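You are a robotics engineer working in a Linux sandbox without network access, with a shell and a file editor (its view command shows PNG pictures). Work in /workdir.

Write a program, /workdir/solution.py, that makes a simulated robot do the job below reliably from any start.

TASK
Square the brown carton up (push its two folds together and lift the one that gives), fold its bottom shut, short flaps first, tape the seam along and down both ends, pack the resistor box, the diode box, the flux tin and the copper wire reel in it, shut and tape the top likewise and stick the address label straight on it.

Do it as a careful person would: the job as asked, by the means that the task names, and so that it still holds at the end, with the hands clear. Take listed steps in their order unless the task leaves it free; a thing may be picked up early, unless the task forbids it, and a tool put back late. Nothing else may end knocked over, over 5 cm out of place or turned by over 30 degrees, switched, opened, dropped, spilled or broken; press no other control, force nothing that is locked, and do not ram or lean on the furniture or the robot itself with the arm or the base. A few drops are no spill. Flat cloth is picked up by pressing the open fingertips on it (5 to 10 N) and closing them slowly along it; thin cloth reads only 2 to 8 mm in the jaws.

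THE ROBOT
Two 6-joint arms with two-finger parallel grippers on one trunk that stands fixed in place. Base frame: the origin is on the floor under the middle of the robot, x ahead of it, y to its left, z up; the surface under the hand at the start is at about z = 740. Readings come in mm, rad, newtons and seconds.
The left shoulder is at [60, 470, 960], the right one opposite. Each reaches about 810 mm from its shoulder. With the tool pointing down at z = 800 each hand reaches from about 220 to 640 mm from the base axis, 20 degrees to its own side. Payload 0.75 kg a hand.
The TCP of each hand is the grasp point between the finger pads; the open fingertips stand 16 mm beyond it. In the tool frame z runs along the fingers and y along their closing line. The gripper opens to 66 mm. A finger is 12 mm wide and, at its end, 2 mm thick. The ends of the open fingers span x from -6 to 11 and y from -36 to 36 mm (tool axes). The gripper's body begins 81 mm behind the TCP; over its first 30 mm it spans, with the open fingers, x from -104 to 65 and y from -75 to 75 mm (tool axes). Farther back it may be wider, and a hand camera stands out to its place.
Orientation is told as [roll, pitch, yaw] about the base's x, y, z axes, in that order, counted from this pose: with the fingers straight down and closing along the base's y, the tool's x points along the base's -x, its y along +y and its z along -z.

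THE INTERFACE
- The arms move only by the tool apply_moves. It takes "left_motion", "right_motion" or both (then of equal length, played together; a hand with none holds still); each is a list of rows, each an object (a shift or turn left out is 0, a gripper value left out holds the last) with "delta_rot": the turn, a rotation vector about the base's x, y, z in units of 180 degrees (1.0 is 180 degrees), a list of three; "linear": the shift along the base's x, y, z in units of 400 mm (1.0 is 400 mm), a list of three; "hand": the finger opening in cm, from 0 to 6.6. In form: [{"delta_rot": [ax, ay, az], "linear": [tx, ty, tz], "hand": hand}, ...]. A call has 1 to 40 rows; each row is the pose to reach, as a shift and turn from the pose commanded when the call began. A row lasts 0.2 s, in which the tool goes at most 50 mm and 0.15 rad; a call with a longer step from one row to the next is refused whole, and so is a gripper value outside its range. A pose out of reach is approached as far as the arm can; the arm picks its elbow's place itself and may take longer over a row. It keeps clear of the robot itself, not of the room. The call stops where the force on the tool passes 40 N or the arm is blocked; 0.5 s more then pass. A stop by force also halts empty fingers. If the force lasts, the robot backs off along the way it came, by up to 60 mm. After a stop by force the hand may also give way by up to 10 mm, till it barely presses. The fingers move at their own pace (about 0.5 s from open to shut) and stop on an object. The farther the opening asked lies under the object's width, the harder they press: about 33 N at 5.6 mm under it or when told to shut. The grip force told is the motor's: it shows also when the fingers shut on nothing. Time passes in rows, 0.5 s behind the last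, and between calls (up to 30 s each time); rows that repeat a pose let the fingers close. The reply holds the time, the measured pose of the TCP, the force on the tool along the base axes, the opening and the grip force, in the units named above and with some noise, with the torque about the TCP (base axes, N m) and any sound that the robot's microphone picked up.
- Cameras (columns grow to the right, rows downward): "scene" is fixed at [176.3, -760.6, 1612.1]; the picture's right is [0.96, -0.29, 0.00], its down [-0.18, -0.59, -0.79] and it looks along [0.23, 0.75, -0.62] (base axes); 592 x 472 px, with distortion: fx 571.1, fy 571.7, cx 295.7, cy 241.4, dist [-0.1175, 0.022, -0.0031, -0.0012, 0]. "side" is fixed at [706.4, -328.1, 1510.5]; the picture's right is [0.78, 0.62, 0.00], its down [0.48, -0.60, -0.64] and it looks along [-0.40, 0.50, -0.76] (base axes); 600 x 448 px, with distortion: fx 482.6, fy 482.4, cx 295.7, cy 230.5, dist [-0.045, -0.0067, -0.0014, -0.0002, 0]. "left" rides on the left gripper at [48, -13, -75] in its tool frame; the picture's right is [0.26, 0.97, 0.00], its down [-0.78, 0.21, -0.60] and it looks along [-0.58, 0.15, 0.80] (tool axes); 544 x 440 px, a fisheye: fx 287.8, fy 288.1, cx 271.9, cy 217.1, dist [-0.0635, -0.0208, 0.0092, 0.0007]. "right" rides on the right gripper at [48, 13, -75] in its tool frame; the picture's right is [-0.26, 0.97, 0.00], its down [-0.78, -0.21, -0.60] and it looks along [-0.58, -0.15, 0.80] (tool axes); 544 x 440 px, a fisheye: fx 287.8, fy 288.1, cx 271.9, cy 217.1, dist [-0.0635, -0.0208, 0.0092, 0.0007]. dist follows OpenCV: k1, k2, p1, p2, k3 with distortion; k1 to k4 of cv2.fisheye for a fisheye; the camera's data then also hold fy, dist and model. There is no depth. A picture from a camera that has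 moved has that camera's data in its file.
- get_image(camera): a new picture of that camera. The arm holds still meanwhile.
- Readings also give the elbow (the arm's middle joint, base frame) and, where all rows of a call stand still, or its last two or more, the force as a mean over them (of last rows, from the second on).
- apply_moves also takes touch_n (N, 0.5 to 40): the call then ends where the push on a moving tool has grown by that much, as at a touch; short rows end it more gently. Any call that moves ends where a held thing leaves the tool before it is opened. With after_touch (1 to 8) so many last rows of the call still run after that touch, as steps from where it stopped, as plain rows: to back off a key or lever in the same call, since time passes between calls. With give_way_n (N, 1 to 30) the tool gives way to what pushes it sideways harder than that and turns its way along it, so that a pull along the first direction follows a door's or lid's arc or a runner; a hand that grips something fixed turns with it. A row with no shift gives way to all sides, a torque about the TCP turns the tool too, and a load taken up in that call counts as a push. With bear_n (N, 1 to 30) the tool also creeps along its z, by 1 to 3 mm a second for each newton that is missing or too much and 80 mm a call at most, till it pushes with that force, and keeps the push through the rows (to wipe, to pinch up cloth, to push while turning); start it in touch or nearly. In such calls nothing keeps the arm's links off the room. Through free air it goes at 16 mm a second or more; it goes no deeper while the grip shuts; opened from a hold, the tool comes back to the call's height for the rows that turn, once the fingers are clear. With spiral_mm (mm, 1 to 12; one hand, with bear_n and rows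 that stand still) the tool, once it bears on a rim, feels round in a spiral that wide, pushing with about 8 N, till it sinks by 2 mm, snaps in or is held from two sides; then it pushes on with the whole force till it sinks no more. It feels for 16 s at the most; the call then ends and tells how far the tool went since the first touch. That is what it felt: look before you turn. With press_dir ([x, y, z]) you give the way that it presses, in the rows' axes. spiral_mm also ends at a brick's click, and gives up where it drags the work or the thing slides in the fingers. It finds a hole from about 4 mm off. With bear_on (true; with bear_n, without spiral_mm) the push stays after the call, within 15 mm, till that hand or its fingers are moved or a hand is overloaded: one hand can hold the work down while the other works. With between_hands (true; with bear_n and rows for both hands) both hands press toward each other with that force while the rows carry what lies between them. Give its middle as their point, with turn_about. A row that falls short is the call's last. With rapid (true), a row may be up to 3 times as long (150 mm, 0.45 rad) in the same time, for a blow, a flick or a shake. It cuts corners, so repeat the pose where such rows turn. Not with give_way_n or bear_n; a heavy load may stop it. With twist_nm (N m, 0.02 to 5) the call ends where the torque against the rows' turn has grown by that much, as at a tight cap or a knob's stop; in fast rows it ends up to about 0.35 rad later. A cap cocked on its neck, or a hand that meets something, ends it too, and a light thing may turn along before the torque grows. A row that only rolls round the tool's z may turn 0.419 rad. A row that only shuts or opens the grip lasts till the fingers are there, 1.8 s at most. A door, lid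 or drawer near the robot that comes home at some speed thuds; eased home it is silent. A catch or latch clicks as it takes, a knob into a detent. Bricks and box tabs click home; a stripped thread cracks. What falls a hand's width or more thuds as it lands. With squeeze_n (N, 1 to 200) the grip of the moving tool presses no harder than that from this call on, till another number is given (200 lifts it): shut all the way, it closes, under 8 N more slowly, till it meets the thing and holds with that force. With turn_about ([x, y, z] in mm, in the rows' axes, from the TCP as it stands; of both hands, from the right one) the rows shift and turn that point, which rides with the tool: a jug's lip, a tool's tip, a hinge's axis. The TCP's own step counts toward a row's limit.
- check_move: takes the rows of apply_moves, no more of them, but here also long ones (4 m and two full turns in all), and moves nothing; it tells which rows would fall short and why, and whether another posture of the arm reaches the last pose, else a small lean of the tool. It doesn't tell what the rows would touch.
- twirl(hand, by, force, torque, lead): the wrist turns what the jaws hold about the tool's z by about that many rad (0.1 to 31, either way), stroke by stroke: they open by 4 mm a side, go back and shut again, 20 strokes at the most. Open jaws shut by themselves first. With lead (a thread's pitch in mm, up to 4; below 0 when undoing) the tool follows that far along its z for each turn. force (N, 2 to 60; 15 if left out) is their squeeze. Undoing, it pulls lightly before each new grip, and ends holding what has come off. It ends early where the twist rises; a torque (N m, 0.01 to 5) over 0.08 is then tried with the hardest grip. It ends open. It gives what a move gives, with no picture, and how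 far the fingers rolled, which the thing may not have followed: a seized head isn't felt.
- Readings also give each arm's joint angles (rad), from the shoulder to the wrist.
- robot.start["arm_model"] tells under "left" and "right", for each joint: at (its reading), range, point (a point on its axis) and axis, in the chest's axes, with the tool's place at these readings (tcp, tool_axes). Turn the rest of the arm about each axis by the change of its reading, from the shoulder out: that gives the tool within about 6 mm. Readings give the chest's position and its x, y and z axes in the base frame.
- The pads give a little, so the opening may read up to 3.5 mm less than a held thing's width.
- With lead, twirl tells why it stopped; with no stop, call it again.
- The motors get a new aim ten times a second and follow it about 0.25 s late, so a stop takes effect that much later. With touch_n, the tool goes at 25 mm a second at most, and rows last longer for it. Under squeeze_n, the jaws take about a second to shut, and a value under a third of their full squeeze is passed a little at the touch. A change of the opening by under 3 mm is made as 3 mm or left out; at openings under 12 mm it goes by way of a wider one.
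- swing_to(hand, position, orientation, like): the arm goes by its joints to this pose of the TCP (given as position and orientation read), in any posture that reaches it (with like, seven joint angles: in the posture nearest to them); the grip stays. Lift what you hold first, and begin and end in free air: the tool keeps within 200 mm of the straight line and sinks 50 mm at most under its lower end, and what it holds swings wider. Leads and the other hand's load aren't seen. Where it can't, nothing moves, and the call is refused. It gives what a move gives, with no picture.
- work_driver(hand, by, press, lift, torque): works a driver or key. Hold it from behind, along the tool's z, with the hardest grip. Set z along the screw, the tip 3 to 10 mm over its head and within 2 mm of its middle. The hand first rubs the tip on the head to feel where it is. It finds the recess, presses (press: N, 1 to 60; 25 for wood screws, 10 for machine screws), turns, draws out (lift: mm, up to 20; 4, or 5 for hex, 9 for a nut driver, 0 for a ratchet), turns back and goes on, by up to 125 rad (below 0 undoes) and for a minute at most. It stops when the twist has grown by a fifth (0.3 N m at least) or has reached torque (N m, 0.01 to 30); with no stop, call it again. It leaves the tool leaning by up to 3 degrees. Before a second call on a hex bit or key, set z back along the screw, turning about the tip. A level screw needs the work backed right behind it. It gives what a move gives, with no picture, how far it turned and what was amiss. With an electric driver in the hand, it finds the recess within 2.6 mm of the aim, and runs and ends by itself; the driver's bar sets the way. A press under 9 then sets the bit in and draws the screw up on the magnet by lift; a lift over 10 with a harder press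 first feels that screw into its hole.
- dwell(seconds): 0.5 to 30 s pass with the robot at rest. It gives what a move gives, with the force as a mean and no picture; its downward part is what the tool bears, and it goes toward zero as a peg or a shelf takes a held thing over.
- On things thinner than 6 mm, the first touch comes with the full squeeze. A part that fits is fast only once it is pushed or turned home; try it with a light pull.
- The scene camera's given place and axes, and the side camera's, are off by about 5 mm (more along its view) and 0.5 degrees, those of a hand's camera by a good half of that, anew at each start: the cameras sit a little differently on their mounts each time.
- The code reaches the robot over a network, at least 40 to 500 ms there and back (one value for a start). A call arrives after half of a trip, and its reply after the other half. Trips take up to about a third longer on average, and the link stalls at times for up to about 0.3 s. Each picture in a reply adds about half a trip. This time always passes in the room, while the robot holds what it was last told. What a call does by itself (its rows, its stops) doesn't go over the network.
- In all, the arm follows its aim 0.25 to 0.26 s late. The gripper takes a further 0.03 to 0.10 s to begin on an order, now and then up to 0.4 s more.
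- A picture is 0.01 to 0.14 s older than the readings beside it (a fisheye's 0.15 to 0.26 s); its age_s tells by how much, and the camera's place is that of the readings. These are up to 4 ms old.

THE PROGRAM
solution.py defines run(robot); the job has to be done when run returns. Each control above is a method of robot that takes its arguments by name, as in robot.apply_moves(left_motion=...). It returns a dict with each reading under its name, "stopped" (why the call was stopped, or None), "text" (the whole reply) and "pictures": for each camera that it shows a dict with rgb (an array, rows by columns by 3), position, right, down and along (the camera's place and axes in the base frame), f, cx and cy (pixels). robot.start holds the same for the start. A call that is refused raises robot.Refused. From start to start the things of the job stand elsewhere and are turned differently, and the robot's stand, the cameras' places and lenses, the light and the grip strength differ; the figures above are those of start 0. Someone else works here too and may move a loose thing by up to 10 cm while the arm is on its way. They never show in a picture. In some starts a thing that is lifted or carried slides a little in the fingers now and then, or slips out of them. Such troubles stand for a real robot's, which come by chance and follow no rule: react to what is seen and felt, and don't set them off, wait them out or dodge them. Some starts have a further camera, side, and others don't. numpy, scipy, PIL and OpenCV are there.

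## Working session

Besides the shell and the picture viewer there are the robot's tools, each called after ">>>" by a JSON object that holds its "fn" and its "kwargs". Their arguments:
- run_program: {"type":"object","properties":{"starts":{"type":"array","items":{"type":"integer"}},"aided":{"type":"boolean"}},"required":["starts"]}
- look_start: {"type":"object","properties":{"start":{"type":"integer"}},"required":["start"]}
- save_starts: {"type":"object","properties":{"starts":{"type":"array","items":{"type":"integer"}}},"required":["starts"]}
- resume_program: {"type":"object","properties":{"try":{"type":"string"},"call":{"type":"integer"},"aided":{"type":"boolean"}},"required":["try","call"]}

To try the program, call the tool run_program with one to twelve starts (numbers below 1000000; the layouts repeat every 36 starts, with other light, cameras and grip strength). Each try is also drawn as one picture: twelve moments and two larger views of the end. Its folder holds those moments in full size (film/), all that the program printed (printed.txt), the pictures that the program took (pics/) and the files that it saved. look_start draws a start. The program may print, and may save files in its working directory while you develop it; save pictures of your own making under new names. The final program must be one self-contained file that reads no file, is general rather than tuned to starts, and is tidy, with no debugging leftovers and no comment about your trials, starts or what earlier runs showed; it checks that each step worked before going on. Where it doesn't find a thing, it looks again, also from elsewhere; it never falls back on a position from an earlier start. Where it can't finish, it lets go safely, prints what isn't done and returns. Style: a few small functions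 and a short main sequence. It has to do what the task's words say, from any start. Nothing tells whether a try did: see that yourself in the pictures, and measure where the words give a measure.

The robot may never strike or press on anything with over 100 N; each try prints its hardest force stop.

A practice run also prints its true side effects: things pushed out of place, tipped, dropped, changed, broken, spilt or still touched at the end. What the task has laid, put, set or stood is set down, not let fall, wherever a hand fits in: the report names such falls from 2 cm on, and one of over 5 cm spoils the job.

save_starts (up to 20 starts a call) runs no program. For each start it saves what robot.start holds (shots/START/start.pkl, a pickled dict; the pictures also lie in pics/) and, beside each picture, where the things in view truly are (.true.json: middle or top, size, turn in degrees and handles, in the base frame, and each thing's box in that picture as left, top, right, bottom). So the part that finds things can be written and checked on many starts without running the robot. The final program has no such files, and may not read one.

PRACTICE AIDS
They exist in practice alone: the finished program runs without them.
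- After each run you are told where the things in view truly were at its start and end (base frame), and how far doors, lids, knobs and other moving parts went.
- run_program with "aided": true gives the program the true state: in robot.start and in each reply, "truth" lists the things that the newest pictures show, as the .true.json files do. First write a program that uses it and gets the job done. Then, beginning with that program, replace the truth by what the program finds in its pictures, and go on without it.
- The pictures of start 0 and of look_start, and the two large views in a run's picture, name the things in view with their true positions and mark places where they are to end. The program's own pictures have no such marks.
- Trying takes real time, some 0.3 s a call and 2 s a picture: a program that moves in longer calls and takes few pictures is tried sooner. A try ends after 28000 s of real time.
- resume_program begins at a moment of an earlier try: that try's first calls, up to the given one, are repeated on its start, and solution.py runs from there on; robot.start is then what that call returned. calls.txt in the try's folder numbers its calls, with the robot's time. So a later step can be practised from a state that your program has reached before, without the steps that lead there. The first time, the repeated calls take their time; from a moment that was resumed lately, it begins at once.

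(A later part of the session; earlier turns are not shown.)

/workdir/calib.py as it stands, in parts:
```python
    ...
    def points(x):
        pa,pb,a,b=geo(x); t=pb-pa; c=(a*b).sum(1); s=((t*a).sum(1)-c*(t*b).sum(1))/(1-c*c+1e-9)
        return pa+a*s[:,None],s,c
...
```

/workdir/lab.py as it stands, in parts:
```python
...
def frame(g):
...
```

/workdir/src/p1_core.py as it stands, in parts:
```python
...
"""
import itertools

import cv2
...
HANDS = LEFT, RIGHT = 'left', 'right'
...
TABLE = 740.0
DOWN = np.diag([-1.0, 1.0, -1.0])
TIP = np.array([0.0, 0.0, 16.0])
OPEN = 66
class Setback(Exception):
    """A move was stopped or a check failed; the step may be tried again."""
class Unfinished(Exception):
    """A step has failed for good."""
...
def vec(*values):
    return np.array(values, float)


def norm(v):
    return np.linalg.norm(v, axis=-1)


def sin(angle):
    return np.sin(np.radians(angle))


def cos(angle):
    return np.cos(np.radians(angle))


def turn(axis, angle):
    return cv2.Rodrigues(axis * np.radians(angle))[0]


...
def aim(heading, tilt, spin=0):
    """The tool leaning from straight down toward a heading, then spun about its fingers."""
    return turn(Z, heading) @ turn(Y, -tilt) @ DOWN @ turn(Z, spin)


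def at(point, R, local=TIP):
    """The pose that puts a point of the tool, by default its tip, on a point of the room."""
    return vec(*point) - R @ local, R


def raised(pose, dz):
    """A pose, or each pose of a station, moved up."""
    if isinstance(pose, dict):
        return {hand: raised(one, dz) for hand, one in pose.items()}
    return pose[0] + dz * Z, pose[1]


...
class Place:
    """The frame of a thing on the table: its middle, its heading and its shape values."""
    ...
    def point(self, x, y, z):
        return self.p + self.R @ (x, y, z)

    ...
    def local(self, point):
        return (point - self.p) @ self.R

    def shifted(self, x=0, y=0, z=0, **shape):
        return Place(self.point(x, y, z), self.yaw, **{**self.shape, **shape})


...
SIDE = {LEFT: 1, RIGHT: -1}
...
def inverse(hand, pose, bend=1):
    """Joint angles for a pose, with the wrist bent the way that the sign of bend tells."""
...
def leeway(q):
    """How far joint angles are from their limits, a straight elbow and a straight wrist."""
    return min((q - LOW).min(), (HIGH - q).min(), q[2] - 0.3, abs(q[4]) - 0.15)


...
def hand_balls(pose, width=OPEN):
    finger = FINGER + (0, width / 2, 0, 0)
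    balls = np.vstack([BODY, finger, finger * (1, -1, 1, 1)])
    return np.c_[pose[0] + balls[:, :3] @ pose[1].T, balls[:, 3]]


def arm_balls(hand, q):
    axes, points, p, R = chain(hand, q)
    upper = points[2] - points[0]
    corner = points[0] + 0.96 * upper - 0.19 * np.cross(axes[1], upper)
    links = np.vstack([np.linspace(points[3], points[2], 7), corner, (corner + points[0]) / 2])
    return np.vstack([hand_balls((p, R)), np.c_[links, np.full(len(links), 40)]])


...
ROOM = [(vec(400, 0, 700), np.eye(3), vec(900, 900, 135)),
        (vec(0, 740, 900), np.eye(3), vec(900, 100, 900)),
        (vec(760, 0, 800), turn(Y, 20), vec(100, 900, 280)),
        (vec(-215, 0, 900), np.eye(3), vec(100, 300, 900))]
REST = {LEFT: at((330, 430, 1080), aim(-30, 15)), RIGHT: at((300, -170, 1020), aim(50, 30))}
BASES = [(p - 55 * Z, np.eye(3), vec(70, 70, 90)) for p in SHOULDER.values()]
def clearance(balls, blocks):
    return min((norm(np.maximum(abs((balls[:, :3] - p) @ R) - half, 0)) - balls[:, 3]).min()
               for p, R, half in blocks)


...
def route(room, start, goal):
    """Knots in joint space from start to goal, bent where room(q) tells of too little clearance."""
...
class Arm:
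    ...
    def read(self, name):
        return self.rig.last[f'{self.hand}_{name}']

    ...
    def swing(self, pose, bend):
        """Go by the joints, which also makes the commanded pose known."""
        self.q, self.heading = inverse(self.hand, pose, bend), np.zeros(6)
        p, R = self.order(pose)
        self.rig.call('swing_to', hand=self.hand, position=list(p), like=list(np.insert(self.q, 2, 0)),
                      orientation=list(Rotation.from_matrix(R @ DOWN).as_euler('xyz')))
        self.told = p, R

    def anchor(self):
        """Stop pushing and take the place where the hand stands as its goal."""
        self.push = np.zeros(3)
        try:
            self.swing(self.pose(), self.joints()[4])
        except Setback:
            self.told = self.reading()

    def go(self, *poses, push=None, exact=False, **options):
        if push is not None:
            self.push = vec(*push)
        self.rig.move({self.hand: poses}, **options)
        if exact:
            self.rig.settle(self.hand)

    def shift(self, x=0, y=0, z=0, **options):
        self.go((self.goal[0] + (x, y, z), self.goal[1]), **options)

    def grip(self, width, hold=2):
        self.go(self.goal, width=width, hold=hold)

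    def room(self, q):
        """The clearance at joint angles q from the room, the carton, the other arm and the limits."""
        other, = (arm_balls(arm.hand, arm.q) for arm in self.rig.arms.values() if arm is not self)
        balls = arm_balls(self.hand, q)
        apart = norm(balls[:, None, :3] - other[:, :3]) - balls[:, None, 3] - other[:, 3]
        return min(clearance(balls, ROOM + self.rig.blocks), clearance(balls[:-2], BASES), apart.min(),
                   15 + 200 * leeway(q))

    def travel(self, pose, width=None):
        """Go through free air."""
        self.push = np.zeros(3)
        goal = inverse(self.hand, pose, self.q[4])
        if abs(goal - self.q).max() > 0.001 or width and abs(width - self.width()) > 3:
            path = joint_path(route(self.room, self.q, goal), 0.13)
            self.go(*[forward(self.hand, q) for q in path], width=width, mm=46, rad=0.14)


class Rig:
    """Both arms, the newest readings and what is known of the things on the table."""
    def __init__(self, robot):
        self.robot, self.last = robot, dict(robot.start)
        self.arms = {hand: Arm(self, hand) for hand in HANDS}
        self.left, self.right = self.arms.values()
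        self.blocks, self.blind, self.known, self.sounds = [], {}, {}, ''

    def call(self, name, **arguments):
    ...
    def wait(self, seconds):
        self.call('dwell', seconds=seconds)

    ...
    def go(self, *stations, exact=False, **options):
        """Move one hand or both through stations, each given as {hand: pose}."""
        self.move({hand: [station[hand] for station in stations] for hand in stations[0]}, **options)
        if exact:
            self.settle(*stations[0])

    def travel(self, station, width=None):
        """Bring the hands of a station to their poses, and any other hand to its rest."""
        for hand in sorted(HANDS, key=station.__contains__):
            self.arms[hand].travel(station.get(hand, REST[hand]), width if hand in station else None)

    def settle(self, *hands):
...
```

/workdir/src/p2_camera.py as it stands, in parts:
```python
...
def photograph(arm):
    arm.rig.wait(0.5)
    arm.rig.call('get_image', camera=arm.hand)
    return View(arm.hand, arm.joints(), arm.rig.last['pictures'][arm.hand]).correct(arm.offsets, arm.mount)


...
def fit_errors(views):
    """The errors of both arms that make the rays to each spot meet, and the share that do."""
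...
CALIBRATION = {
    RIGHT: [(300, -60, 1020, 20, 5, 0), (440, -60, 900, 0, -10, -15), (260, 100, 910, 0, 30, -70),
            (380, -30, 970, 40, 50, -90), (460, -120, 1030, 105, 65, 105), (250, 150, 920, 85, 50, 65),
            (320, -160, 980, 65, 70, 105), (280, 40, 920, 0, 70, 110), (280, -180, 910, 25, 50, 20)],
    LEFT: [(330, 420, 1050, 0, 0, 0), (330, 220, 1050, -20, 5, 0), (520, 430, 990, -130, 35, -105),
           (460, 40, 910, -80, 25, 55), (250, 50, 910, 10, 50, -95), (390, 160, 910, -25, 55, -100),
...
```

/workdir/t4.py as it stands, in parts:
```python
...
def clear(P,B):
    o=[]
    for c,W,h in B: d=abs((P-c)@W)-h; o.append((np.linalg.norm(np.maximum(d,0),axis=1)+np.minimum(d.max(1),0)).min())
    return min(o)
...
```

```bash
cd /workdir/src && cat > p4_steps.py <<'EOF'


# ---------------------------------------------------------------- steps that check themselves

def require(condition, complaint):
    if not condition:
        raise Setback(complaint)


def withdraw(g):
    """Put the tape gun back if it is held, let go of all else and lift both hands clear."""
    for act in (put_gun_back, release, release):
        try:
            act(g)
        except Setback as why:
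            print(f'while letting go: {why}')


def release(g):
    for arm in g.arms.values():
        arm.anchor()
        arm.weight = 0
        if arm.room(arm.q) < 10:
            arm.grip(min(OPEN, arm.width() + 15))
            p, R = arm.goal
            arm.go((p - 35 * R[:, 2] + 5 * Z, R), (p - 50 * R[:, 2] + 60 * Z, R), mm=10)


def step(name, tries=3):
    """Make a function a step of the job, which is begun afresh after a setback."""
    def decorate(act):
        def attempt(g, *arguments):
            for _ in range(tries):
                try:
                    return act(g, *arguments)
                except Setback as why:
                    print(f'{name.format(*arguments)}: {why}')
                    withdraw(g)
            raise Unfinished(name.format(*arguments))
        return attempt
    return decorate


@step('calibrate the arms')
def calibrate(g):
    views = []
    for hand, poses in CALIBRATION.items():
        for pose in poses:
            g.travel({hand: (vec(*pose[:3]), aim(*pose[3:]))}, OPEN)
            views.append(photograph(g.arms[hand]))
        g.blind[hand] = blind_spots(views[-len(poses):])
    errors, share = fit_errors(views)
    require(share > 0.25, 'the pictures do not agree')
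    for arm, error in zip(g.arms.values(), errors):
        arm.offsets, arm.mount = np.split(error, 2)
        arm.anchor()


# ---------------------------------------------------------------- the goods

def grasp(good, heading, tilt):
    """The pose that takes a good from above, across its width, toward its far end."""
    length, width, height = good.shape['size']
    ahead = turn(Z, heading) @ ((length - width) / 3 + 5, 0, height / 2 - 14)
    return at(good.p + ahead, aim(heading, tilt))


def best_grasp(g, hand, name, good):
    """The clearance and the heading and tilt of the grasp that has the most room."""
    length, width, _ = good.shape['size']
    blocks = [block_of(g.known[other]) for other in g.known if other != name] + g.blocks

    def room(heading, tilt):
        pose = grasp(good, heading, tilt)
        reach = min(leeway(inverse(hand, raised(pose, dz))) for dz in (0, 110))
        return min(clearance(hand_balls(pose, min(OPEN, width + 18)), blocks), 12, 100 * reach - 4)

    headings = good.yaw + np.arange(0, 360, 180 if length > width else 15)
    ways = [(room(*way), *way) for way in itertools.product(headings, (12, 20, 28, 36))]
    return max(ways, key=lambda way: way[0] - abs(way[2] - 20) / 8)


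def pick(g, arm, name):
    """Lift a good, after a last look from just above it. Returns the tilt that it is held at."""
    for _ in range(3):
        before = g.known[name]
        _, heading, tilt = best_grasp(g, arm.hand, name, before)
        g.travel({arm.hand: raised(grasp(before, heading, tilt), 110)}, OPEN)
        good = find_good(g, name, [arm])
        swung = (good.yaw - before.yaw + 90) % 180 - 90
        if norm(good.p - before.p) < 15 and abs(swung) < 12:
            break
    else:
        raise Setback('it does not stay in its place')
    pose, width = grasp(good, heading + swung, tilt), good.shape['size'][1]
    arm.go(raised(pose, 40), width=min(OPEN, width + 18), exact=True)
    arm.go(pose, mm=12, exact=True)
    arm.grip(0)
    require(abs(arm.width() - width) < 6, 'it is not in the fingers')
    arm.go(raised(pose, 110))
    return tilt


def set_down(arm, pose, above):
    arm.travel(raised(pose, above))
    arm.go(raised(pose, 45), exact=True)
    arm.go(raised(pose, 1), mm=8, hold=1)
    arm.grip(min(OPEN, arm.width() + 11), hold=3)
    arm.go(raised(pose, 40), mm=10)
    arm.go(raised(pose, above))


def flat_spot(g):
    """Where the flat carton is opened: as far left as the tape gun leaves room for a finger."""
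    return Place((368, min(g.gun.p[1] - 280, 305), 745), 0)


def in_the_way(g, points):
    """Whether any of the points lies where the carton or the finger at its right fold will be."""
    x, y = (points - flat_spot(g).point(0, -185, 0))[:, :2].T
    return np.any((y > -12) | (points[:, 1] > 58) | (abs(x) < 24) & (y > -66))


def parking_spot(g, name, bare):
    """The nearest free spot on the right that the left hand can take a good from, or None."""
    good = g.known[name]
    others = [block_of(g.known[other]) for other in g.known if other != name]
    spots = [Place((x, y, good.p[2]), yaw, **good.shape) for x in range(270, 520, 8)
             for y in range(-150, 40, 8) for yaw in (-90, -60, -120)]
    for spot in sorted(spots, key=lambda spot: norm(spot.p - good.p * (1, 0, 1) + 60 * Y)):
        rim = outline(spot, 5)
        if (bare(rim) and not in_the_way(g, rim) and clearance(np.c_[rim, np.zeros(len(rim))], others) > 3
                and best_grasp(g, LEFT, name, spot)[0] > 3):
            return spot


@step('move the {} out of the way')
def park(g, name):
    """Returns False if there is no room for the good as yet."""
    good = find_good(g, name)
    if not in_the_way(g, outline(good, 0)) and best_grasp(g, LEFT, name, good)[0] > 0:
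        return True
    spot = parking_spot(g, name, bare_table(g))
    if spot is None:
        return False
    hand = max(HANDS, key=lambda hand: min(best_grasp(g, hand, name, place)[0] for place in (good, spot)))
    pick(g, g.arms[hand], name)
    set_down(g.arms[hand], grasp(spot, *best_grasp(g, hand, name, spot)[1:]), 110)
    g.known[name] = spot
    require(norm(find_good(g, name, [g.arms[hand]]).p - spot.p) < 15, 'it is not where it was put')
    return True
EOF
cd /workdir; grep -n "g.truth\|now" runs/030*/printed.txt | head -3; cat runs/030*/printed.txt | cut -c1-200 | head -30; cat runs/081*/printed.txt | cut -c1-170
```

```text
UNREACH right [ 293.75    1.76 1045.83] [ 1.13  0.84  0.29 -0.04  2.05  1.04]
in t28 |l 388,459,737 e-2,-5,-2 F0,10,3 w4 |r 384,74,743 e1,0,-3 F-7,-18,10 w16 | lw2@385,382,748 rw2@369,162,744
6 9 12 hold t43 |l 383,314,739 e3,3,2 F-4,1,2 w5 |r 384,75,886 e1,0,-3 F-2,-6,14 w19 | lw92@388,311,824 rw92@362,89,819
o100 t48 |r 387,101,883 e-2,0,-3 F-1,-6,12 w20 | lw100@389,324,817 rw100@363,102,818
o110 t49 |r 379,130,875 e5,-3,-3 F-2,-5,9 w20 | lw112@391,338,812 rw112@365,116,814
o120 t51 |r 377,157,862 e7,-4,0 F-4,-6,6 w19 | lw123@392,350,805 rw123@366,129,807
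o128 t52 |r 379,173,845 e6,-1,6 F-4,-7,5 w18 | lw134@393,355,796 rw134@366,134,799
o135 t53 |r 382,189,844 e3,-2,-3 F-6,-12,7 w17 | lw135@398,372,795 rw135@369,151,798
o138 t54 |r 382,195,844 e3,-2,-9 F-6,-12,8 w17 | lw135@398,378,795 rw135@369,157,798
b125 t56 |r 383,164,863 e2,1,-1 F3,6,-1 w18 | lw119@397,368,808 rw119@372,147,810
b110 t58 |r 383,126,880 e1,1,1 F2,4,-2 w18 | lw102@395,349,817 rw102@371,127,817
b100 t60 |r 384,102,891 e1,0,-1 F6,8,-1 w18 | lw88@393,332,819 rw88@369,109,819
b90 t61 |r 384,75,896 e1,0,-2 F6,8,0 w18 | lw85@393,327,819 rw85@368,105,818
b82 t62 |r 384,56,894 e2,-2,-1 F6,8,0 w18 | lw85@393,327,819 rw85@368,105,818
free t64 |l 389,446,924 e-3,0,-3 F1,1,-2 w6 |r 375,25,924 e0,0,-1 F4,7,1 w18 | lw85@393,327,819 rw85@368,105,818
grip t833 roller 570,497,769 rel -217,-33,-1 a-0 b0 e 1,0,0 F 3,1,0 T 11,-7,2 w21.8 f22
taken t854 roller 441,353,956 rel 122,-39,201 a122 b1 e 0,0,0 F 1,1,-7 T -4,21,-8 w21.8 f22
pre 146,0,-47 a122 b1 e 0,0,0 F 0,-1,-2 T-0.17 455,128,792 -144.0
on 125,1,-55 a122 b7 e -9,-6,-4 F 13,-6,-2 T-1.13 455,128,792 -144.0 heard: rip
up 123,5,-13 a122 b6 e -8,-6,-1 F 3,2,-8 T-1.16 455,128,792 -144.0 heard: rip, rip
z20 117,6,5 a122 b7 e -6,-5,3 F -4,6,-6 T-0.65 455,128,792 -144.0 heard: rip
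over 80,1,9 a122 b4 e -1,-1,-1 F 8,-6,-1 T0.06 455,128,792 -144.0
down 69,-2,9 a120 b0 e -2,-4,0 F 7,-6,5 T0.52 455,128,792 -144.0 heard: rip
laid 36,-2,8 a121 b-0 e -2,-4,0 F 5,-4,7 T0.45 455,128,792 -144.0 heard: rip, rip
side t885 |r 426,129,848 e1,0,-4 F5,6,23 w20 | [carton 455,128,792 y-144.0 t90] bt90 ft90 lb89 lt95 lw87@498,254,792 rt95 rw87@317,123,792
mid -37,-1,8 a121 b-1 e -3,-4,0 F 3,-6,7 T0.05 455,128,792 -144.0 heard: rip, rip, rip, rip
end -88,-4,8 a121 b3 e -4,0,3 F 2,4,3 T-0.44 455,128,792 -144.0 heard: rip, rip
round -130,-3,6 a122 b-1 e -2,0,1 F 6,5,-5 T0.63 455,128,792 -144.0 heard: rip
near -133,-8,-4 a122 b-1 e -1,0,-1 F -5,-6,-5 T0.37 455,128,792 -144.0
on -126,-11,-23 a120 b-6 e 5,-2,-2 F -10,-6,-4 T1.27 455,128,792 -144.0 heard: rip
TEXT heard: rip, snap, rip
down -127,-12,-70 a120 b-6 e 6,-1,1 F -6,-1,-1 T1.30 455,128,792 -144.0 heard: rip, snap, rip
TEXT heard: snap
cut -131,-11,-58 a120 b-5 e 4,0,-1 F -5,-5,-2 T0.49 455,128,792 -144.0 heard: snap
off -166,-7,-54 a120 b-6 e -3,0,0 F 5,4,-5 T0.39 455,128,792 -144.0
up -183,-7,38 a119 b-5 e -2,-2,-2 F 0,0,-8 T0.36 455,128,792 -144.0
```

```bash
cd /workdir/src && cat >> p4_steps.py <<'EOF'


def clear_table(g):
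    """Park the goods that are in the way, coming back to those that found no room at first."""
    find_gun(g)
    find_label(g)
    for name in GOODS:
        find_good(g, name)
    waiting = list(GOODS)
    for _ in range(2):
        waiting = [name for name in waiting if not park(g, name)]


# ---------------------------------------------------------------- squaring up

def drag(g, flat, goal):
    """Slide the flat carton under the left hand's pressing fingertips."""
    way = goal.p - flat.p
    g.travel({LEFT: flat.pose((0, 0, 110), aim(0, 0))}, OPEN)
    g.left.go(flat.pose((0, 0, 22), aim(0, 0)), exact=True)
    g.left.go(flat.pose((0, 0, 3), aim(0, 0)), push=(0, 0, -10), mm=5, hold=1)
    g.left.go(goal.pose((0, 0, 3), aim(0, 0)), push=way * 4 / max(norm(way), 20) - 10 * Z, mm=8, rad=0.04, hold=1)
    g.left.shift(z=100, push=(0, 0, 0))
    g.carton = goal.shifted(**flat.shape)


def lay_ready(g):
    for _ in range(5):
        flat, goal = find_carton(g), flat_spot(g)
        x, y, _ = goal.local(flat.p)
        if abs(x) < 14 and abs(y) < 8 and abs(flat.yaw) < 5:
            return flat
        drag(g, flat, goal)
    raise Setback('the flat carton does not slide into place')


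def fold_cage(floor, hand, y, z, tilt=30, heading=85, grip=11):
    """Fingertips, a little apart, one over the other against a fold of the flat carton."""
    if hand == LEFT:
        return floor.pose((0, y, z), aim(-90, tilt - 2, -90), vec(3, -5, 16))
    return floor.pose((0, y, z), aim(heading, tilt, 90), vec(3, grip, 16))


def press_folds(g, floor, lift, shear, force, left_z=0, left_tilt=30):
    """Push the two folds together along their diagonal, with the right one lifted."""
    diagonal = norm(vec(220 + 150 * cos(shear), 150 * sin(shear)))
    span = np.sqrt(diagonal ** 2 - lift ** 2)
    along = floor.R @ (0, -span, lift) * force / diagonal
    g.left.push, g.right.push = along * (1, 1, 0), -along * (1, 1, 0.5)
    g.go({LEFT: fold_cage(floor, LEFT, span - 185, left_z, left_tilt),
          RIGHT: fold_cage(floor, RIGHT, -184, 8 + lift)}, mm=8, hold=1)
    return norm(g.left.tip() - g.right.tip())


def pop(g, floor):
    """Cage both folds, lift the right one a little and push till the carton gives."""
    def cages(out, left_z, right_z):
        return {LEFT: fold_cage(floor, LEFT, 185 + out, left_z), RIGHT: fold_cage(floor, RIGHT, -185 - out, right_z)}

    g.travel(cages(15, 110, 110))
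    g.go(cages(12, 25, 25), width={LEFT: 6, RIGHT: 18}, exact=True)
    g.left.push = g.right.push = -3 * Z
    g.go(cages(8, -2, 6), mm=6, hold=1)
    g.left.push, g.right.push = floor.R @ (0, -5, -3), floor.R @ (0, 5, -3)
    g.go(cages(-2, -2, 6), mm=4, hold=1)
    flat_span = norm(g.left.tip() - g.right.tip())
    for force in range(6, 25, 3):
        if press_folds(g, floor, 22, 2, force) < flat_span - 7:
            return
    raise Setback('neither fold gives')


def overfold(g, floor):
    """Lead the right fold over the top to the creases' stop and ease it back."""
    for lift, shear, force, tilt in ((45, 18, 8, 30), (75, 30, 6, 30), (108, 47, 4, 30), (130, 62, 3, 30),
                                     (143, 75, 3, 38), (145, 87, 3, 47)):
        press_folds(g, floor, lift, shear, force, 4, tilt)

    def arc(shear, up=0):
        return fold_cage(floor, RIGHT, -182 - 150 * cos(shear), 150 * sin(shear) - 2 + up,
                         np.interp(shear, (90, 135), (30, 46)), np.interp(shear, (90, 135), (85, 68)),
                         np.interp(shear, (110, 135), (11, 4.5)))

    g.right.go(arc(90), push=(0, 2, -10), hold=1)
    p, R = g.left.goal
    g.left.go((p + (0, 30, 30), R), (p + (0, 130, 180), R), push=(0, 0, 0))
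    for shear in (100, 110, 120, 128, 135, 138):
        g.right.go(arc(shear), push=(0, 3, np.interp(shear, (100, 135), (-10, -4))), mm=8)
    g.right.go(*[arc(shear, up) for shear, up in ((125, 6), (110, 9), (100, 10), (90, 12), (82, 12))],
               push=(0, 0, 0), mm=6)
    g.right.shift(-10, -30, 40)


@step('square the carton up')
def square_up(g):
    flat = lay_ready(g)
    floor = flat.shifted(z=TABLE - flat.p[2])
    pop(g, floor)
    g.carton = floor.shifted(12, -54, 79, lie='lying', shear=85)
    overfold(g, floor)
    require(find_carton(g).shape['shear'] > 72, 'it has sprung back')


def stand_up(g, grip, slant, goal, swivel):
    """Take the upper flap that points at the robot and stand the carton up by it, at the goal."""
    box = g.carton
    jaws = turn(Z, slant) @ np.array([Y, Z, X]).T

    def pose(pitch, along, round_by, lift=15):
        middle = box.p + (goal.p - box.p) * along
        middle[2] = TABLE + lift + (box.p[2] - TABLE) * cos(pitch) + (goal.p[2] - TABLE) * sin(pitch)
        place = Place(middle, box.yaw + (goal.yaw + swivel - box.yaw) * round_by)
        return place.pose(turn(Y, pitch) @ (grip + 6 * (1 - along) * Z),
                          turn(Y, pitch) @ jaws @ turn(X, 15 * (1 - round_by)))

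    p, R = pose(0, 0, 0, 0)
    before = p - 68 * turn(Z, box.yaw + slant) @ X, R
    g.travel({LEFT: raised(before, 45)}, 60)
    g.left.go(before, exact=True)
    g.left.go((p, R), mm=12, exact=True)
    g.left.grip(0)
    require(g.left.width() > 1, 'the flap is not in the fingers')
    g.left.go(*[pose(*way) for way in ((0, 0, 0), (20, 0.15, 0), (40, 0.4, 0.05), (60, 0.7, 0.25), (75, 0.9, 0.5),
                                       (85, 1, 0.75), (90, 1, 1))], mm=15, exact=True)
    g.left.go(pose(90, 1, 1, -2), mm=5, hold=1)
    g.carton = goal


# ---------------------------------------------------------------- folding the flaps

def on_flap(box, flap, angle, off, R, radius, aside=0):
    """The tip at a radius from a flap's hinge and a distance off its outer face."""
    outward, reach, height = HINGES[flap]
    point = (outward * (reach - radius * sin(angle) + off * cos(angle)) + aside * abs(np.cross(Z, outward))
             + Z * (height + radius * cos(angle) + off * sin(angle)))
    return box.pose(point, R)


def fold(g, station, start, end, width):
    """Push flaps from one angle to another; station(angle, off) gives the hands' poses."""
    g.travel(raised(station(start, 45), 60), width)
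    g.go(station(start, 45), station(start, 25), exact=True)
    g.go(*[station(angle, 5) for angle in np.linspace(start, end, 7)], mm=8, hold=10)
    g.go(station(70, 10), station(45, 10), mm=8)
    g.go(raised(station(30, 35), 50))


def expect(g, **flaps):
    g.carton = g.carton.shifted(**flaps)


def clamp(g):
    """Hold the standing carton by its right long flap."""
    pose = beside(g.carton, RIGHT).pose((-30, -77, 96), aim(0, 48))
    g.right.travel(raised(pose, 70), 50)
    g.right.go(raised(pose, 45), exact=True)
    g.right.go(pose, mm=12, exact=True)
    g.right.grip(0)
    require(g.right.width() > 1, 'the flap is not in the fingers')
    g.holding.add(RIGHT)


def unclamp(g, arm):
    arm.grip(40)
    arm.shift(z=80)
    g.holding.discard(arm.hand)


def crease(g, flap):
    """Straddle a short flap and its wall and squeeze, so that the flap stays down."""
    box, end = g.carton, HINGES[flap][0][0]

    def pose(inward, z):
        return box.pose((end * (109.5 - inward), -22, 47 + z), aim(-90, 10))

    g.travel({LEFT: pose(12, 100)}, OPEN)
    g.left.go(pose(12, 55), exact=True)
    g.left.go(pose(8, 10), pose(3, -27), mm=10, hold=1)
    with contextlib.suppress(Setback):
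        g.left.grip(10, hold=5)
    g.wait(5)
    g.left.go(pose(3, -27), width=OPEN, hold=3)
    g.left.go(pose(8, 0), pose(10, 25), mm=5)
    g.left.go(pose(10, 100))
    expect(g, **{flap: 94})


@step('stand the carton on its top flaps')
def stand_on_top(g):
    require(find_carton(g).shape['lie'] == 'lying', 'it does not lie as it should')
    stand_up(g, vec(-100, -25, 77), 15, carton_at((378, 188, 866), 30, shear=85), 90)
    g.holding.add(LEFT)


@step('push the short bottom flaps in', tries=1)
def push_shorts_singly(g):
    """The open tube would shear, so one hand holds a long flap while the other pushes."""
    box = beside(find_carton(g), LEFT)
    fold(g, lambda angle, off: {RIGHT: on_flap(box, 'near', angle, off, aim(20, 50), 58, 50)}, 0, 92, 0)
    expect(g, near=50)
    clamp(g)
    unclamp(g, g.left)
    box = beside(find_carton(g), RIGHT)
    fold(g, lambda angle, off: {LEFT: on_flap(box, 'far', angle, off, aim(-90, 20), 58, -48)}, 0, 92, 0)
    expect(g, far=50)
    find_carton(g)
    crease(g, 'far')
    unclamp(g, g.right)


def push_shorts(g, box):
    def station(angle, off):
        radius = np.interp(angle, (0, 60, 100), (62, 58, 48))
        return {LEFT: on_flap(box, 'far', angle, off, aim(0, -10), radius),
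                RIGHT: on_flap(box, 'near', angle, off, aim(28, 60), radius)}

    fold(g, station, min(box.shape['near'], box.shape['far']), 95, 0)
    expect(g, near=max(52, box.shape['near']), far=max(52, box.shape['far']))


@step('fold the short flaps', tries=4)
def fold_shorts(g):
    box = find_carton(g)
    if min(box.shape['near'], box.shape['far']) < 35:
        push_shorts(g, box)
    for flap in ('far', 'near'):
        if find_carton(g).shape[flap] < 87:
            crease(g, flap)
    box = find_carton(g)
    require(min(box.shape['near'], box.shape['far']) > 85, 'they spring back')


@step('fold the long flaps')
def fold_longs(g):
    box = find_carton(g)

    def station(angle, off):
        radius = np.interp(angle, (0, 90), (62, 46))
        return {LEFT: on_flap(box, 'left', angle, off, aim(-90, 28), radius, -45),
                RIGHT: on_flap(box, 'right', angle, off, aim(62, 62), radius, -45)}

    fold(g, station, min(box.shape['left'], box.shape['right']), 93, 60)
    expect(g, left=50, right=50)
    box = find_carton(g)
    require(min(box.shape['left'], box.shape['right']) > 42, 'they spring back')


# ---------------------------------------------------------------- moving the carton about

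def on_wall(hand, box, roll, lean, inward):
    """Both fingertips on a long wall, their line rolled in it, the tool leaning up off its normal."""
    R = turn(Y, roll) @ aim(-90 * SIDE[hand], 90 - lean)
    return box.pose((0, SIDE[hand] * (79 - inward + 5.5 * sin(lean)), 0), R, vec(3.5, 0, 16))


def squeeze(g, box, force):
    g.left.push, g.right.push = -force * box.R[:, 1], force * box.R[:, 1]


def sidestep(box, y, yaw):
    """The carton moved square to its long walls till its middle is at y, and turned."""
    way = turn(Z, (box.yaw + yaw) / 2) @ Y
    return Place(box.p + way * (y - box.p[1]) / way[1], yaw, **box.shape)


def shove(g, box, goal):
    """Push the carton to the right by its left wall."""
    def pose(place, inward):
        return raised(on_wall(LEFT, place, 0, 50, inward), 10)

    g.travel({LEFT: raised(pose(box, -35), 90)}, OPEN)
    g.left.go(pose(box, -20), exact=True)
    g.left.go(pose(box, 0), pose(goal, 0), mm=7, hold=1)
    g.left.go(pose(goal, -25), raised(pose(goal, -40), 90), mm=15)
    g.carton = goal


def steer(g, box, goal):
    """Lead the carton between both hands."""
    def station(place, inward, up=10):
        return raised({LEFT: on_wall(LEFT, place, 15, 50, inward),
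                       RIGHT: on_wall(RIGHT, place, -place.yaw, 50, inward)}, up)

    g.travel(station(box, -35, 100), OPEN)
    g.go(station(box, -20), exact=True)
    squeeze(g, box, 3)
    g.go(station(box, 1), station(goal, 1), mm=6, rad=0.04, hold=1)
    squeeze(g, box, 0)
    g.go(station(goal, -25), station(goal, -45, 110), mm=15)
    g.carton = goal


def sweep(g, box, goal, wall, side):
    """Push the carton to one side by a wall at that y, reaching down from above."""
    def pose(place, back, z):
        R = aim(-90, -8 if side > 0 else 20)
        return place.pose((0, wall - side * back, z), R, vec(9 if side > 0 else -2, 0, 16))

    g.travel({LEFT: pose(box, 30, 150)}, OPEN)
    g.left.go(pose(box, 22, 70), exact=True)
    g.left.go(pose(box, 16, 28), pose(box, 0, 28), pose(goal, 0, 28), mm=9, hold=1)
    g.left.go(pose(goal, 22, 40), pose(goal, 30, 150), mm=15)
    g.carton = goal


@step('set the carton straight', tries=4)
def line_up(g):
    box = find_carton(g)
    if box.p[1] > 215:
        shove(g, box, sidestep(box, 195, box.yaw))
        box = find_carton(g)
    if abs(box.p[1] - 186) > 10 or abs(box.yaw - 35) > 4:
        steer(g, box, sidestep(box, 186, 35))
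        box = find_carton(g)
    require(abs(box.p[1] - 186) < 14 and abs(box.yaw - 35) < 6, 'it does not follow')


@step('tip the carton over')
def tip_over(g):
    """Pinch the carton by its long walls and roll it onto an end wall, its open top to the robot."""
    box = find_carton(g).shifted(-20, 0, 14)
    keys = np.array([(*box.p, box.yaw, 0), (*box.p + 20 * Z, box.yaw, 0), (410, 200, 962, 0, 10),
                     (410, 200, 962, 0, 75), (410, 200, 910, 0, 90), (410, 200, 872, 0, 90)])

    def station(key, inward, up=0):
        return {hand: on_wall(hand, Place(key[:3] + up * Z, key[3]), key[4], 5 - key[4] / 18, inward)
                for hand in HANDS}

    g.travel(station(keys[0], -30))
    g.go(station(keys[0], -12), width={LEFT: OPEN, RIGHT: 0}, hold=2, exact=True)
    squeeze(g, box, 8)
    g.go(station(keys[0], 3), mm=4, hold=2)
    g.go(*[station(a + (b - a) * t, 3) for a, b in zip(keys, keys[1:]) for t in (1 / 3, 2 / 3, 1)],
         mm=8, rad=0.06, hold=1)
    squeeze(g, box, 0)
    g.carton = carton_at((396, 200, 854), 0, lie='on end', closed=True)
    g.go(station(keys[-1], -15), mm=4)
    g.go(station(keys[-1], -60, 160))
    find_carton(g)


@step('stand the carton on its bottom')
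def stand_on_bottom(g):
    find_carton(g)
    stand_up(g, vec(-96, 0, 112), 10, carton_at((385, 182, 792.5), 32, closed=True), 0)
    unclamp(g, g.left)
    find_carton(g)


# ---------------------------------------------------------------- packing

@step('open the long flaps wide')
def splay(g):
    box = find_carton(g)

    def station(angle, off):
        return {LEFT: on_flap(box, 'left', angle, -off, aim(0, -10), 56),
                RIGHT: on_flap(box, 'right', angle, -off, aim(5, 45), 56)}

    start = max(box.shape['left'], box.shape['right'])
    g.travel(raised(station(start, 28), 70), 0)
    g.go(raised(station(start, 28), 35), exact=True)
    g.go(station(start, 25), *[station(angle, 3) for angle in np.linspace(start, -100, 11)], mm=6, hold=10)
    g.go(station(-70, 8), station(-50, 8), raised(station(-40, 20), 70), mm=10)
    expect(g, left=-50, right=-50)
    box = find_carton(g)
    require(max(box.shape['left'], box.shape['right']) < -40, 'they spring back')


@step('move the open carton')
def haul(g, y):
    box = find_carton(g)
    side = np.sign(y - box.p[1])
    sweep(g, box, sidestep(box, y, 28), 75 * side, side)
    require(abs(find_carton(g).p[1] - y) < 15, 'it does not follow')


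# Each good's corner of the carton: toward its far end and toward its left wall.
SLOTS = dict(zip(GOODS, ((-1, -1), (1, -1), (-1, 1), (1, 1))))


@step('pack the {}')
def pack(g, name):
    length, width, height = GOODS[name]
    end, side = SLOTS[name]
    box = find_carton(g)
    find_good(g, name)
    pick(g, g.left, name)
    tip = 34 * end, side * (76 - length / 2 + (length - width) / 3), 748 + height - 14 - box.p[2]
    set_down(g.left, box.pose(tip, turn(Y, -10 * end) @ aim(90 * side - 12 * (side > 0), 20)), 190)
    del g.known[name]


def pack_all(g):
    splay(g)
    haul(g, flat_spot(g).p[1] + 15)
    for name in GOODS:
        pack(g, name)
    haul(g, 184)


# ---------------------------------------------------------------- taping

def hold_down(g, box):
    """Press both long flaps shut with the right hand's open fingertips."""
    pose = box.pose((-20, 0, 55), aim(25, 45), vec(7, 0, 16))
    g.travel({RIGHT: raised(pose, 80)}, 62)
    g.right.go(raised(pose, 55), exact=True)
    g.right.go(raised(pose, 2), mm=8)
    g.right.go(raised(pose, -3), push=(0, 0, -14), hold=3)
    g.holding.add(RIGHT)
    expect(g, left=90, right=90)


def take_gun(g):
    """Grip the handle, raise the gun on its nose and let it swing in the jaws till it hangs down."""
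    gun, arm = find_gun(g), g.left
    g.travel({LEFT: gun.pose((-88, -39, 160), aim(0, 0))}, 45)
    arm.go(gun.pose((-88, -19, 21), aim(0, 0)), exact=True)
    arm.go(gun.pose((-88, -19, -17), aim(0, 0)), mm=10, exact=True)
    arm.grip(0)
    require(17 < arm.width() < 27, 'the handle is not in the fingers')
    arm.weight = 3
    arm.go(*[gun.pose(vec(138, -19, -29) + turn(Y, angle) @ (-226, 0, 28), aim(0, np.interp(angle, (10, 50), (0, 20))),
                      np.zeros(3)) for angle in (10, 20, 30, 40, 50, 60, 68)], mm=15)
    arm.weight, g.grip = 4.5, hanging(88)
    arm.go((vec(480, 500, 1100), aim(-15, 20)), (vec(440, 400, 1190), aim(-55, 35)), mm=20)
    tilt = 56
    for _ in range(3):
        arm.go((vec(440, 400, 1200), aim(-55, tilt)), mm=20, hold=2)
        arm.go((vec(470, 380, 1190), aim(-63, tilt - 24)), mm=20, exact=True)
        angle = find_gun_in_hand(g)[0]
        if angle > 117:
            return
        tilt += min(122 - angle, 12)
    raise Setback('the tape gun does not swing round')


def put_gun_back(g):
    """Set the gun on its nose and lay it down where it was first taken from."""
    arm, home = g.left, g.gun_home
    if g.grip is None or arm.width() < 15:
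        g.grip = None
        return
    angle, roller = g.grip
    reach = gun_axes(angle).T @ roller

    def pose(slope, up=0):
        tcp = vec(160, -51, up - 29) + turn(Y, slope) @ (vec(-11, 0, 29) - reach)
        return home.pose(tcp, aim(0, (angle - 78) * (slope / 78) ** 1.5), np.zeros(3))

    arm.shift(z=max(1, 1000 - arm.tip(roller)[2]), push=(0, 0, 0))
    arm.go((vec(440, 400, 1190), aim(-45, angle - 87)), pose(78, 100), pose(78, 25), mm=20, exact=True)
    arm.weight = 1
    arm.go(*[pose(slope) for slope in (78, 65, 50, 35, 20, 10, 0)], mm=8, hold=1)
    arm.weight, g.grip = 0, None
    arm.grip(45)
    arm.shift(0, -10, 150)


def roll_tape(g, box):
    """One pass: up the far wall, along the seam and down the near wall, then cut."""
    arm, top = g.left, box.shifted(z=55)

    def roll(*points, **options):
        """Points are the roller's x and z from the middle of the top, and the gun's lean."""
        angle, roller = g.grip
        upright = np.array([-Z, X, -Y]).T @ gun_axes(angle).T
        g.sounds = ''
        arm.go(*[top.pose((x, 0, z), turn(Y, lean) @ upright, roller) for x, z, lean in points], **options)
        return g.sounds.count('rip')

    arm.lever = g.grip[1]
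    roll((140, 40, 8), (142, -45, 17), mm=20, exact=True)
    find_gun_in_hand(g)
    laid = roll((85, -45, 17), mm=5, hold=2)
    laid += roll((85, 0, 17), (85, 20, 17), (80, 22, 17), (68, 16, 17), mm=3.5, hold=1)
    laid += roll((68, 11, 15), push=(0, 0, -9), mm=4, hold=3)
    laid += roll((35, 11, 10), mm=5, hold=1)
    require(laid >= 4, 'the tape does not catch')
    side = top.pose((-20, -60, 0), aim(55, 48))
    g.right.shift(z=25, push=(0, 0, 0))
    g.right.go(raised(side, 25), width=20, exact=True)
    g.right.go(raised(side, 2), mm=6)
    g.right.go(raised(side, -3), push=(0, 0, -16), hold=3)
    roll((-40, 11, -5), (-112, 11, -18), mm=5, hold=1)
    roll((-122, 16, -30), (-138, 8, -56), push=(0, 0, 0), mm=5, hold=1)
    roll((-138, -3, -56), exact=True)
    find_gun_in_hand(g)
    roll((-100, -3, -56), mm=4, hold=2)
    roll((-100, -48, -56), mm=4, hold=2)
    roll((-105, -48, -38), mm=4, rad=0.04, hold=2)
    roll((-150, -45, -38), mm=5, hold=1)
    roll((-165, 45, -35), mm=8, hold=1)
    arm.lever = TIP


@step('tape the seam')
def tape(g):
    line_up(g)
    hold_down(g, g.carton)
    box = find_carton(g)
    take_gun(g)
    roll_tape(g, box)
    g.right.shift(0, -30, 60, push=(0, 0, 0))
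    g.holding.clear()
    g.right.travel(REST[RIGHT])
    put_gun_back(g)
    require(is_taped(g), 'the tape does not cover the seam and both ends')


def shut(g):
    fold_shorts(g)
    fold_longs(g)
    tape(g)


# ---------------------------------------------------------------- the label

def label_pose(label, x=0, y=0, z=0):
    """The right hand's flat pinch on the free end of a label."""
    return label.pose((x - 42, y - 15, z), turn(Y, 20) @ aim(50, 90, -90))


def take_label(g):
    label, arm = find_label(g), g.right
    g.travel({})
    arm.swing(label_pose(label, -45, -45, 120), -1)
    arm.go(label_pose(label, -35, -40, 15), width=24, exact=True)
    arm.go(label_pose(label, -20, -24, 3), mm=6, exact=True)
    arm.go(label_pose(label), mm=5, exact=True)
    arm.grip(0)
    arm.go(*[label_pose(label, x, 0, z) for x, z in ((-5, 8), (-12, 25), (-25, 50), (-40, 90), (-40, 130))], mm=6)
    g.holding.add(RIGHT)


def lay_label(g, spot):
    def finger(x, z):
        return spot.pose((x, 0, z), aim(-80, 10))

    g.right.go(label_pose(spot, 12, 0, 100), label_pose(spot, 12, 0, 70), exact=True)
    g.right.go(*[label_pose(spot, x, 0, z) for x, z in ((12, 55), (8, 40), (4, 25), (1, 12), (0, 8))], mm=4, hold=1)
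    g.left.travel(finger(25, 100), 40)
    g.left.go(finger(25, 25), exact=True)
    g.left.go(finger(25, -2), push=(0, 0, -8), mm=5, hold=3)
    g.right.grip(12)
    g.right.go(label_pose(spot, -25, -30, 8), mm=4)
    g.right.go(label_pose(spot, -60, -90, 60), label_pose(spot, -60, -120, 140))
    g.holding.clear()
    g.left.go(finger(25, 15), finger(-35, 15), push=(0, 0, 0))
    g.left.go(finger(-35, -2), push=(0, 0, -8), mm=5, hold=3)
    g.left.go(finger(-35, 100), push=(0, 0, 0))
    g.right.swing(REST[RIGHT], 1)


@step('stick the label on')
def stick_label(g):
    box = find_carton(g)
    sweep(g, box, sidestep(box, 255, 25), -79, 1)
    box = find_carton(g)
    take_label(g)
    lay_label(g, box.shifted(0, -32, 54))
EOF
cat > p5_main.py <<'EOF'


# ---------------------------------------------------------------- the job

JOB = (calibrate, clear_table, square_up, stand_on_top, push_shorts_singly, shut, tip_over, stand_on_bottom,
       pack_all, shut, stick_label)


def run(robot):
    g = Rig(robot)
    try:
        for arm in g.arms.values():
            arm.anchor()
        for stage in JOB:
            stage(g)
        g.travel({})
    except (Setback, Unfinished) as what:
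        withdraw(g)
        print(f'Not done: {what}, and all that comes after it.')
EOF
cat > p3_find.py <<'EOF'


# ---------------------------------------------------------------- the shapes of the things

GOODS = {'resistor box': (84, 50, 30), 'diode box': (66, 44, 28), 'flux tin': (51, 51, 26),
         'copper wire reel': (52, 52, 32)}
# For each flap: the outward normal of its wall, and how far out and up its hinge is.
HINGES = {'near': (-X, 110, 47), 'far': (X, 110, 47), 'right': (-Y, 75, 51), 'left': (Y, 75, 51)}
# How the standing carton is turned in each of its other ways to lie.
LIES = {'standing': np.eye(3), 'on end': turn(Y, -90), 'lying': turn(Y, -90) @ turn(Z, -90)}


def carton_at(p, yaw, **shape):
    """The flaps' angles are those at its upper end; closed tells of the other end."""
    return Place(p, yaw, **{'lie': 'standing', 'shear': 90, 'closed': False, **dict.fromkeys(HINGES, 0), **shape})


def beside(box, hand):
    """The frame of a square carton that shares the long wall on this side with a sheared one."""
    shear = box.shape['shear']
    return box.shifted(SIDE[hand] * 75 * cos(shear), SIDE[hand] * 75 * (sin(shear) - 1))


def carton_plates(shape):
    """The four corners of each wall and flap, in the carton's frame."""
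    across, plates = vec(cos(shape['shear']), sin(shape['shear']), 0), []
    for flap, (outward, reach, height) in HINGES.items():
        if outward[0]:
            middle, half, normal = outward * reach, across * 75, np.cross(across, Z) * outward[0]
        else:
            middle, half, normal = across * reach * outward[1], X * 110, outward
        middle = middle + 2 * normal
        plates.append([middle + a * half + b * height * Z for a, b in SQUARE])
        for end, angle in ((1, shape[flap]), (-1, 90 * shape['closed'])):
            length = 38 * (end * Z * cos(angle) - normal * sin(angle))
            plates.append([middle + end * height * Z + length + a * half * 0.98 + b * length for a, b in SQUARE])
    return np.array(plates) @ LIES[shape['lie']].T


SQUARE = np.array([(-1, -1), (1, -1), (1, 1), (-1, 1)])


def block_of(thing):
    if 'size' in thing.shape:
        return thing.p, thing.R, vec(*thing.shape['size']) / 2
    corners = carton_plates(thing.shape).reshape(-1, 3)
    return thing.point(*(corners.max(0) + corners.min(0)) / 2), thing.R, np.ptp(corners, axis=0) / 2 + 2


def outline(good, margin):
    """Points round a good's footprint."""
    length, width, _ = good.shape['size']
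    angles = np.arange(0, 360, 15)
    ring = np.c_[cos(angles), sin(angles), 0 * angles]
    if length > width:
        ring /= abs(ring).max(1, keepdims=True)
    return good.p + ring * (length / 2 + margin, width / 2 + margin, 0) @ good.R.T


def gun_axes(angle):
    """The gun's axes in the tool frame when it has swung by an angle in the jaws."""
    return turn(Y, angle) @ DOWN


def hanging(angle, slid=(0, 0, 0)):
    """The grip on the gun: the angle that it has swung by, and its roller in the tool frame."""
    return angle, gun_axes(angle) @ (vec(230, -33, 0) + slid)
EOF
python3 - <<'EOF'
s=open('/workdir/src/p1_core.py').read()
s=s.replace("import itertools\n","import contextlib\nimport itertools\n")
s=s.replace('''        for hand in sorted(HANDS, key=station.__contains__):
            self.arms[hand].travel(station.get(hand, REST[hand]), width if hand in station else None)
''','''        for hand in sorted(set(HANDS) - self.holding, key=lambda hand: (hand in station, hand)):
            self.arms[hand].travel(station.get(hand, REST[hand]), width if hand in station else None)
''').replace("and any other hand to its rest.","and any other free hand to its rest.")
s=s.replace('''        self.blocks, self.blind, self.known, self.sounds = [], {}, {}, ''
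''','''        self.carton = self.gun = self.gun_home = self.grip = None
        self.blind, self.known, self.holding, self.sounds = {}, {}, set(), ''

    @property
    def blocks(self):
        return [block_of(self.carton)] if self.carton else []
''')
s=s.replace("        other, = (arm_balls(arm.hand, arm.q) for arm in self.rig.arms.values() if arm is not self)\n        balls = arm_balls(self.hand, q)\n        apart = norm(balls[:, None, :3] - other[:, :3]) - balls[:, None, 3] - other[:, 3]\n        return min(clearance(balls, ROOM + self.rig.blocks), clearance(balls[:-2], BASES), apart.min(),\n                   15 + 200 * leeway(q))\n",
"        balls = arm_balls(self.hand, q)\n        apart = norm(balls[:, None, :3] - other[:, :3]) - balls[:, None, 3] - other[:, 3]\n        return min(clearance(balls, blocks), clearance(balls[:-2], BASES), apart.min(), 15 + 200 * leeway(q))\n")
s=s.replace('''    def room(self, q):
        """The clearance at joint angles q from the room, the carton, the other arm and the limits."""
        balls = arm_balls(self.hand, q)
        apart = norm(balls[:, None, :3] - other[:, :3]) - balls[:, None, 3] - other[:, 3]
        return min(clearance(balls, blocks), clearance(balls[:-2], BASES), apart.min(), 15 + 200 * leeway(q))
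''','''    def gauge(self):
        """A function of joint angles: the clearance from the room, the carton, the other arm and the limits."""
        other, = (arm_balls(arm.hand, arm.q) for arm in self.rig.arms.values() if arm is not self)
        blocks = ROOM + self.rig.blocks

        def room(q):
            balls = arm_balls(self.hand, q)
            apart = norm(balls[:, None, :3] - other[:, :3]) - balls[:, None, 3] - other[:, 3]
            return min(clearance(balls, blocks), clearance(balls[:-2], BASES), apart.min(), 15 + 200 * leeway(q))
        return room
''').replace("route(self.room, self.q, goal)","route(self.gauge(), self.q, goal)")
open('/workdir/src/p1_core.py','w').write(s)
s=open('/workdir/src/p4_steps.py').read().replace("arm.room(arm.q) < 10","arm.gauge()(arm.q) < 10").replace("def release(g):\n","def release(g):\n    g.holding.clear()\n")
open('/workdir/src/p4_steps.py','w').write(s)
EOF
```

```text
(no output)
```

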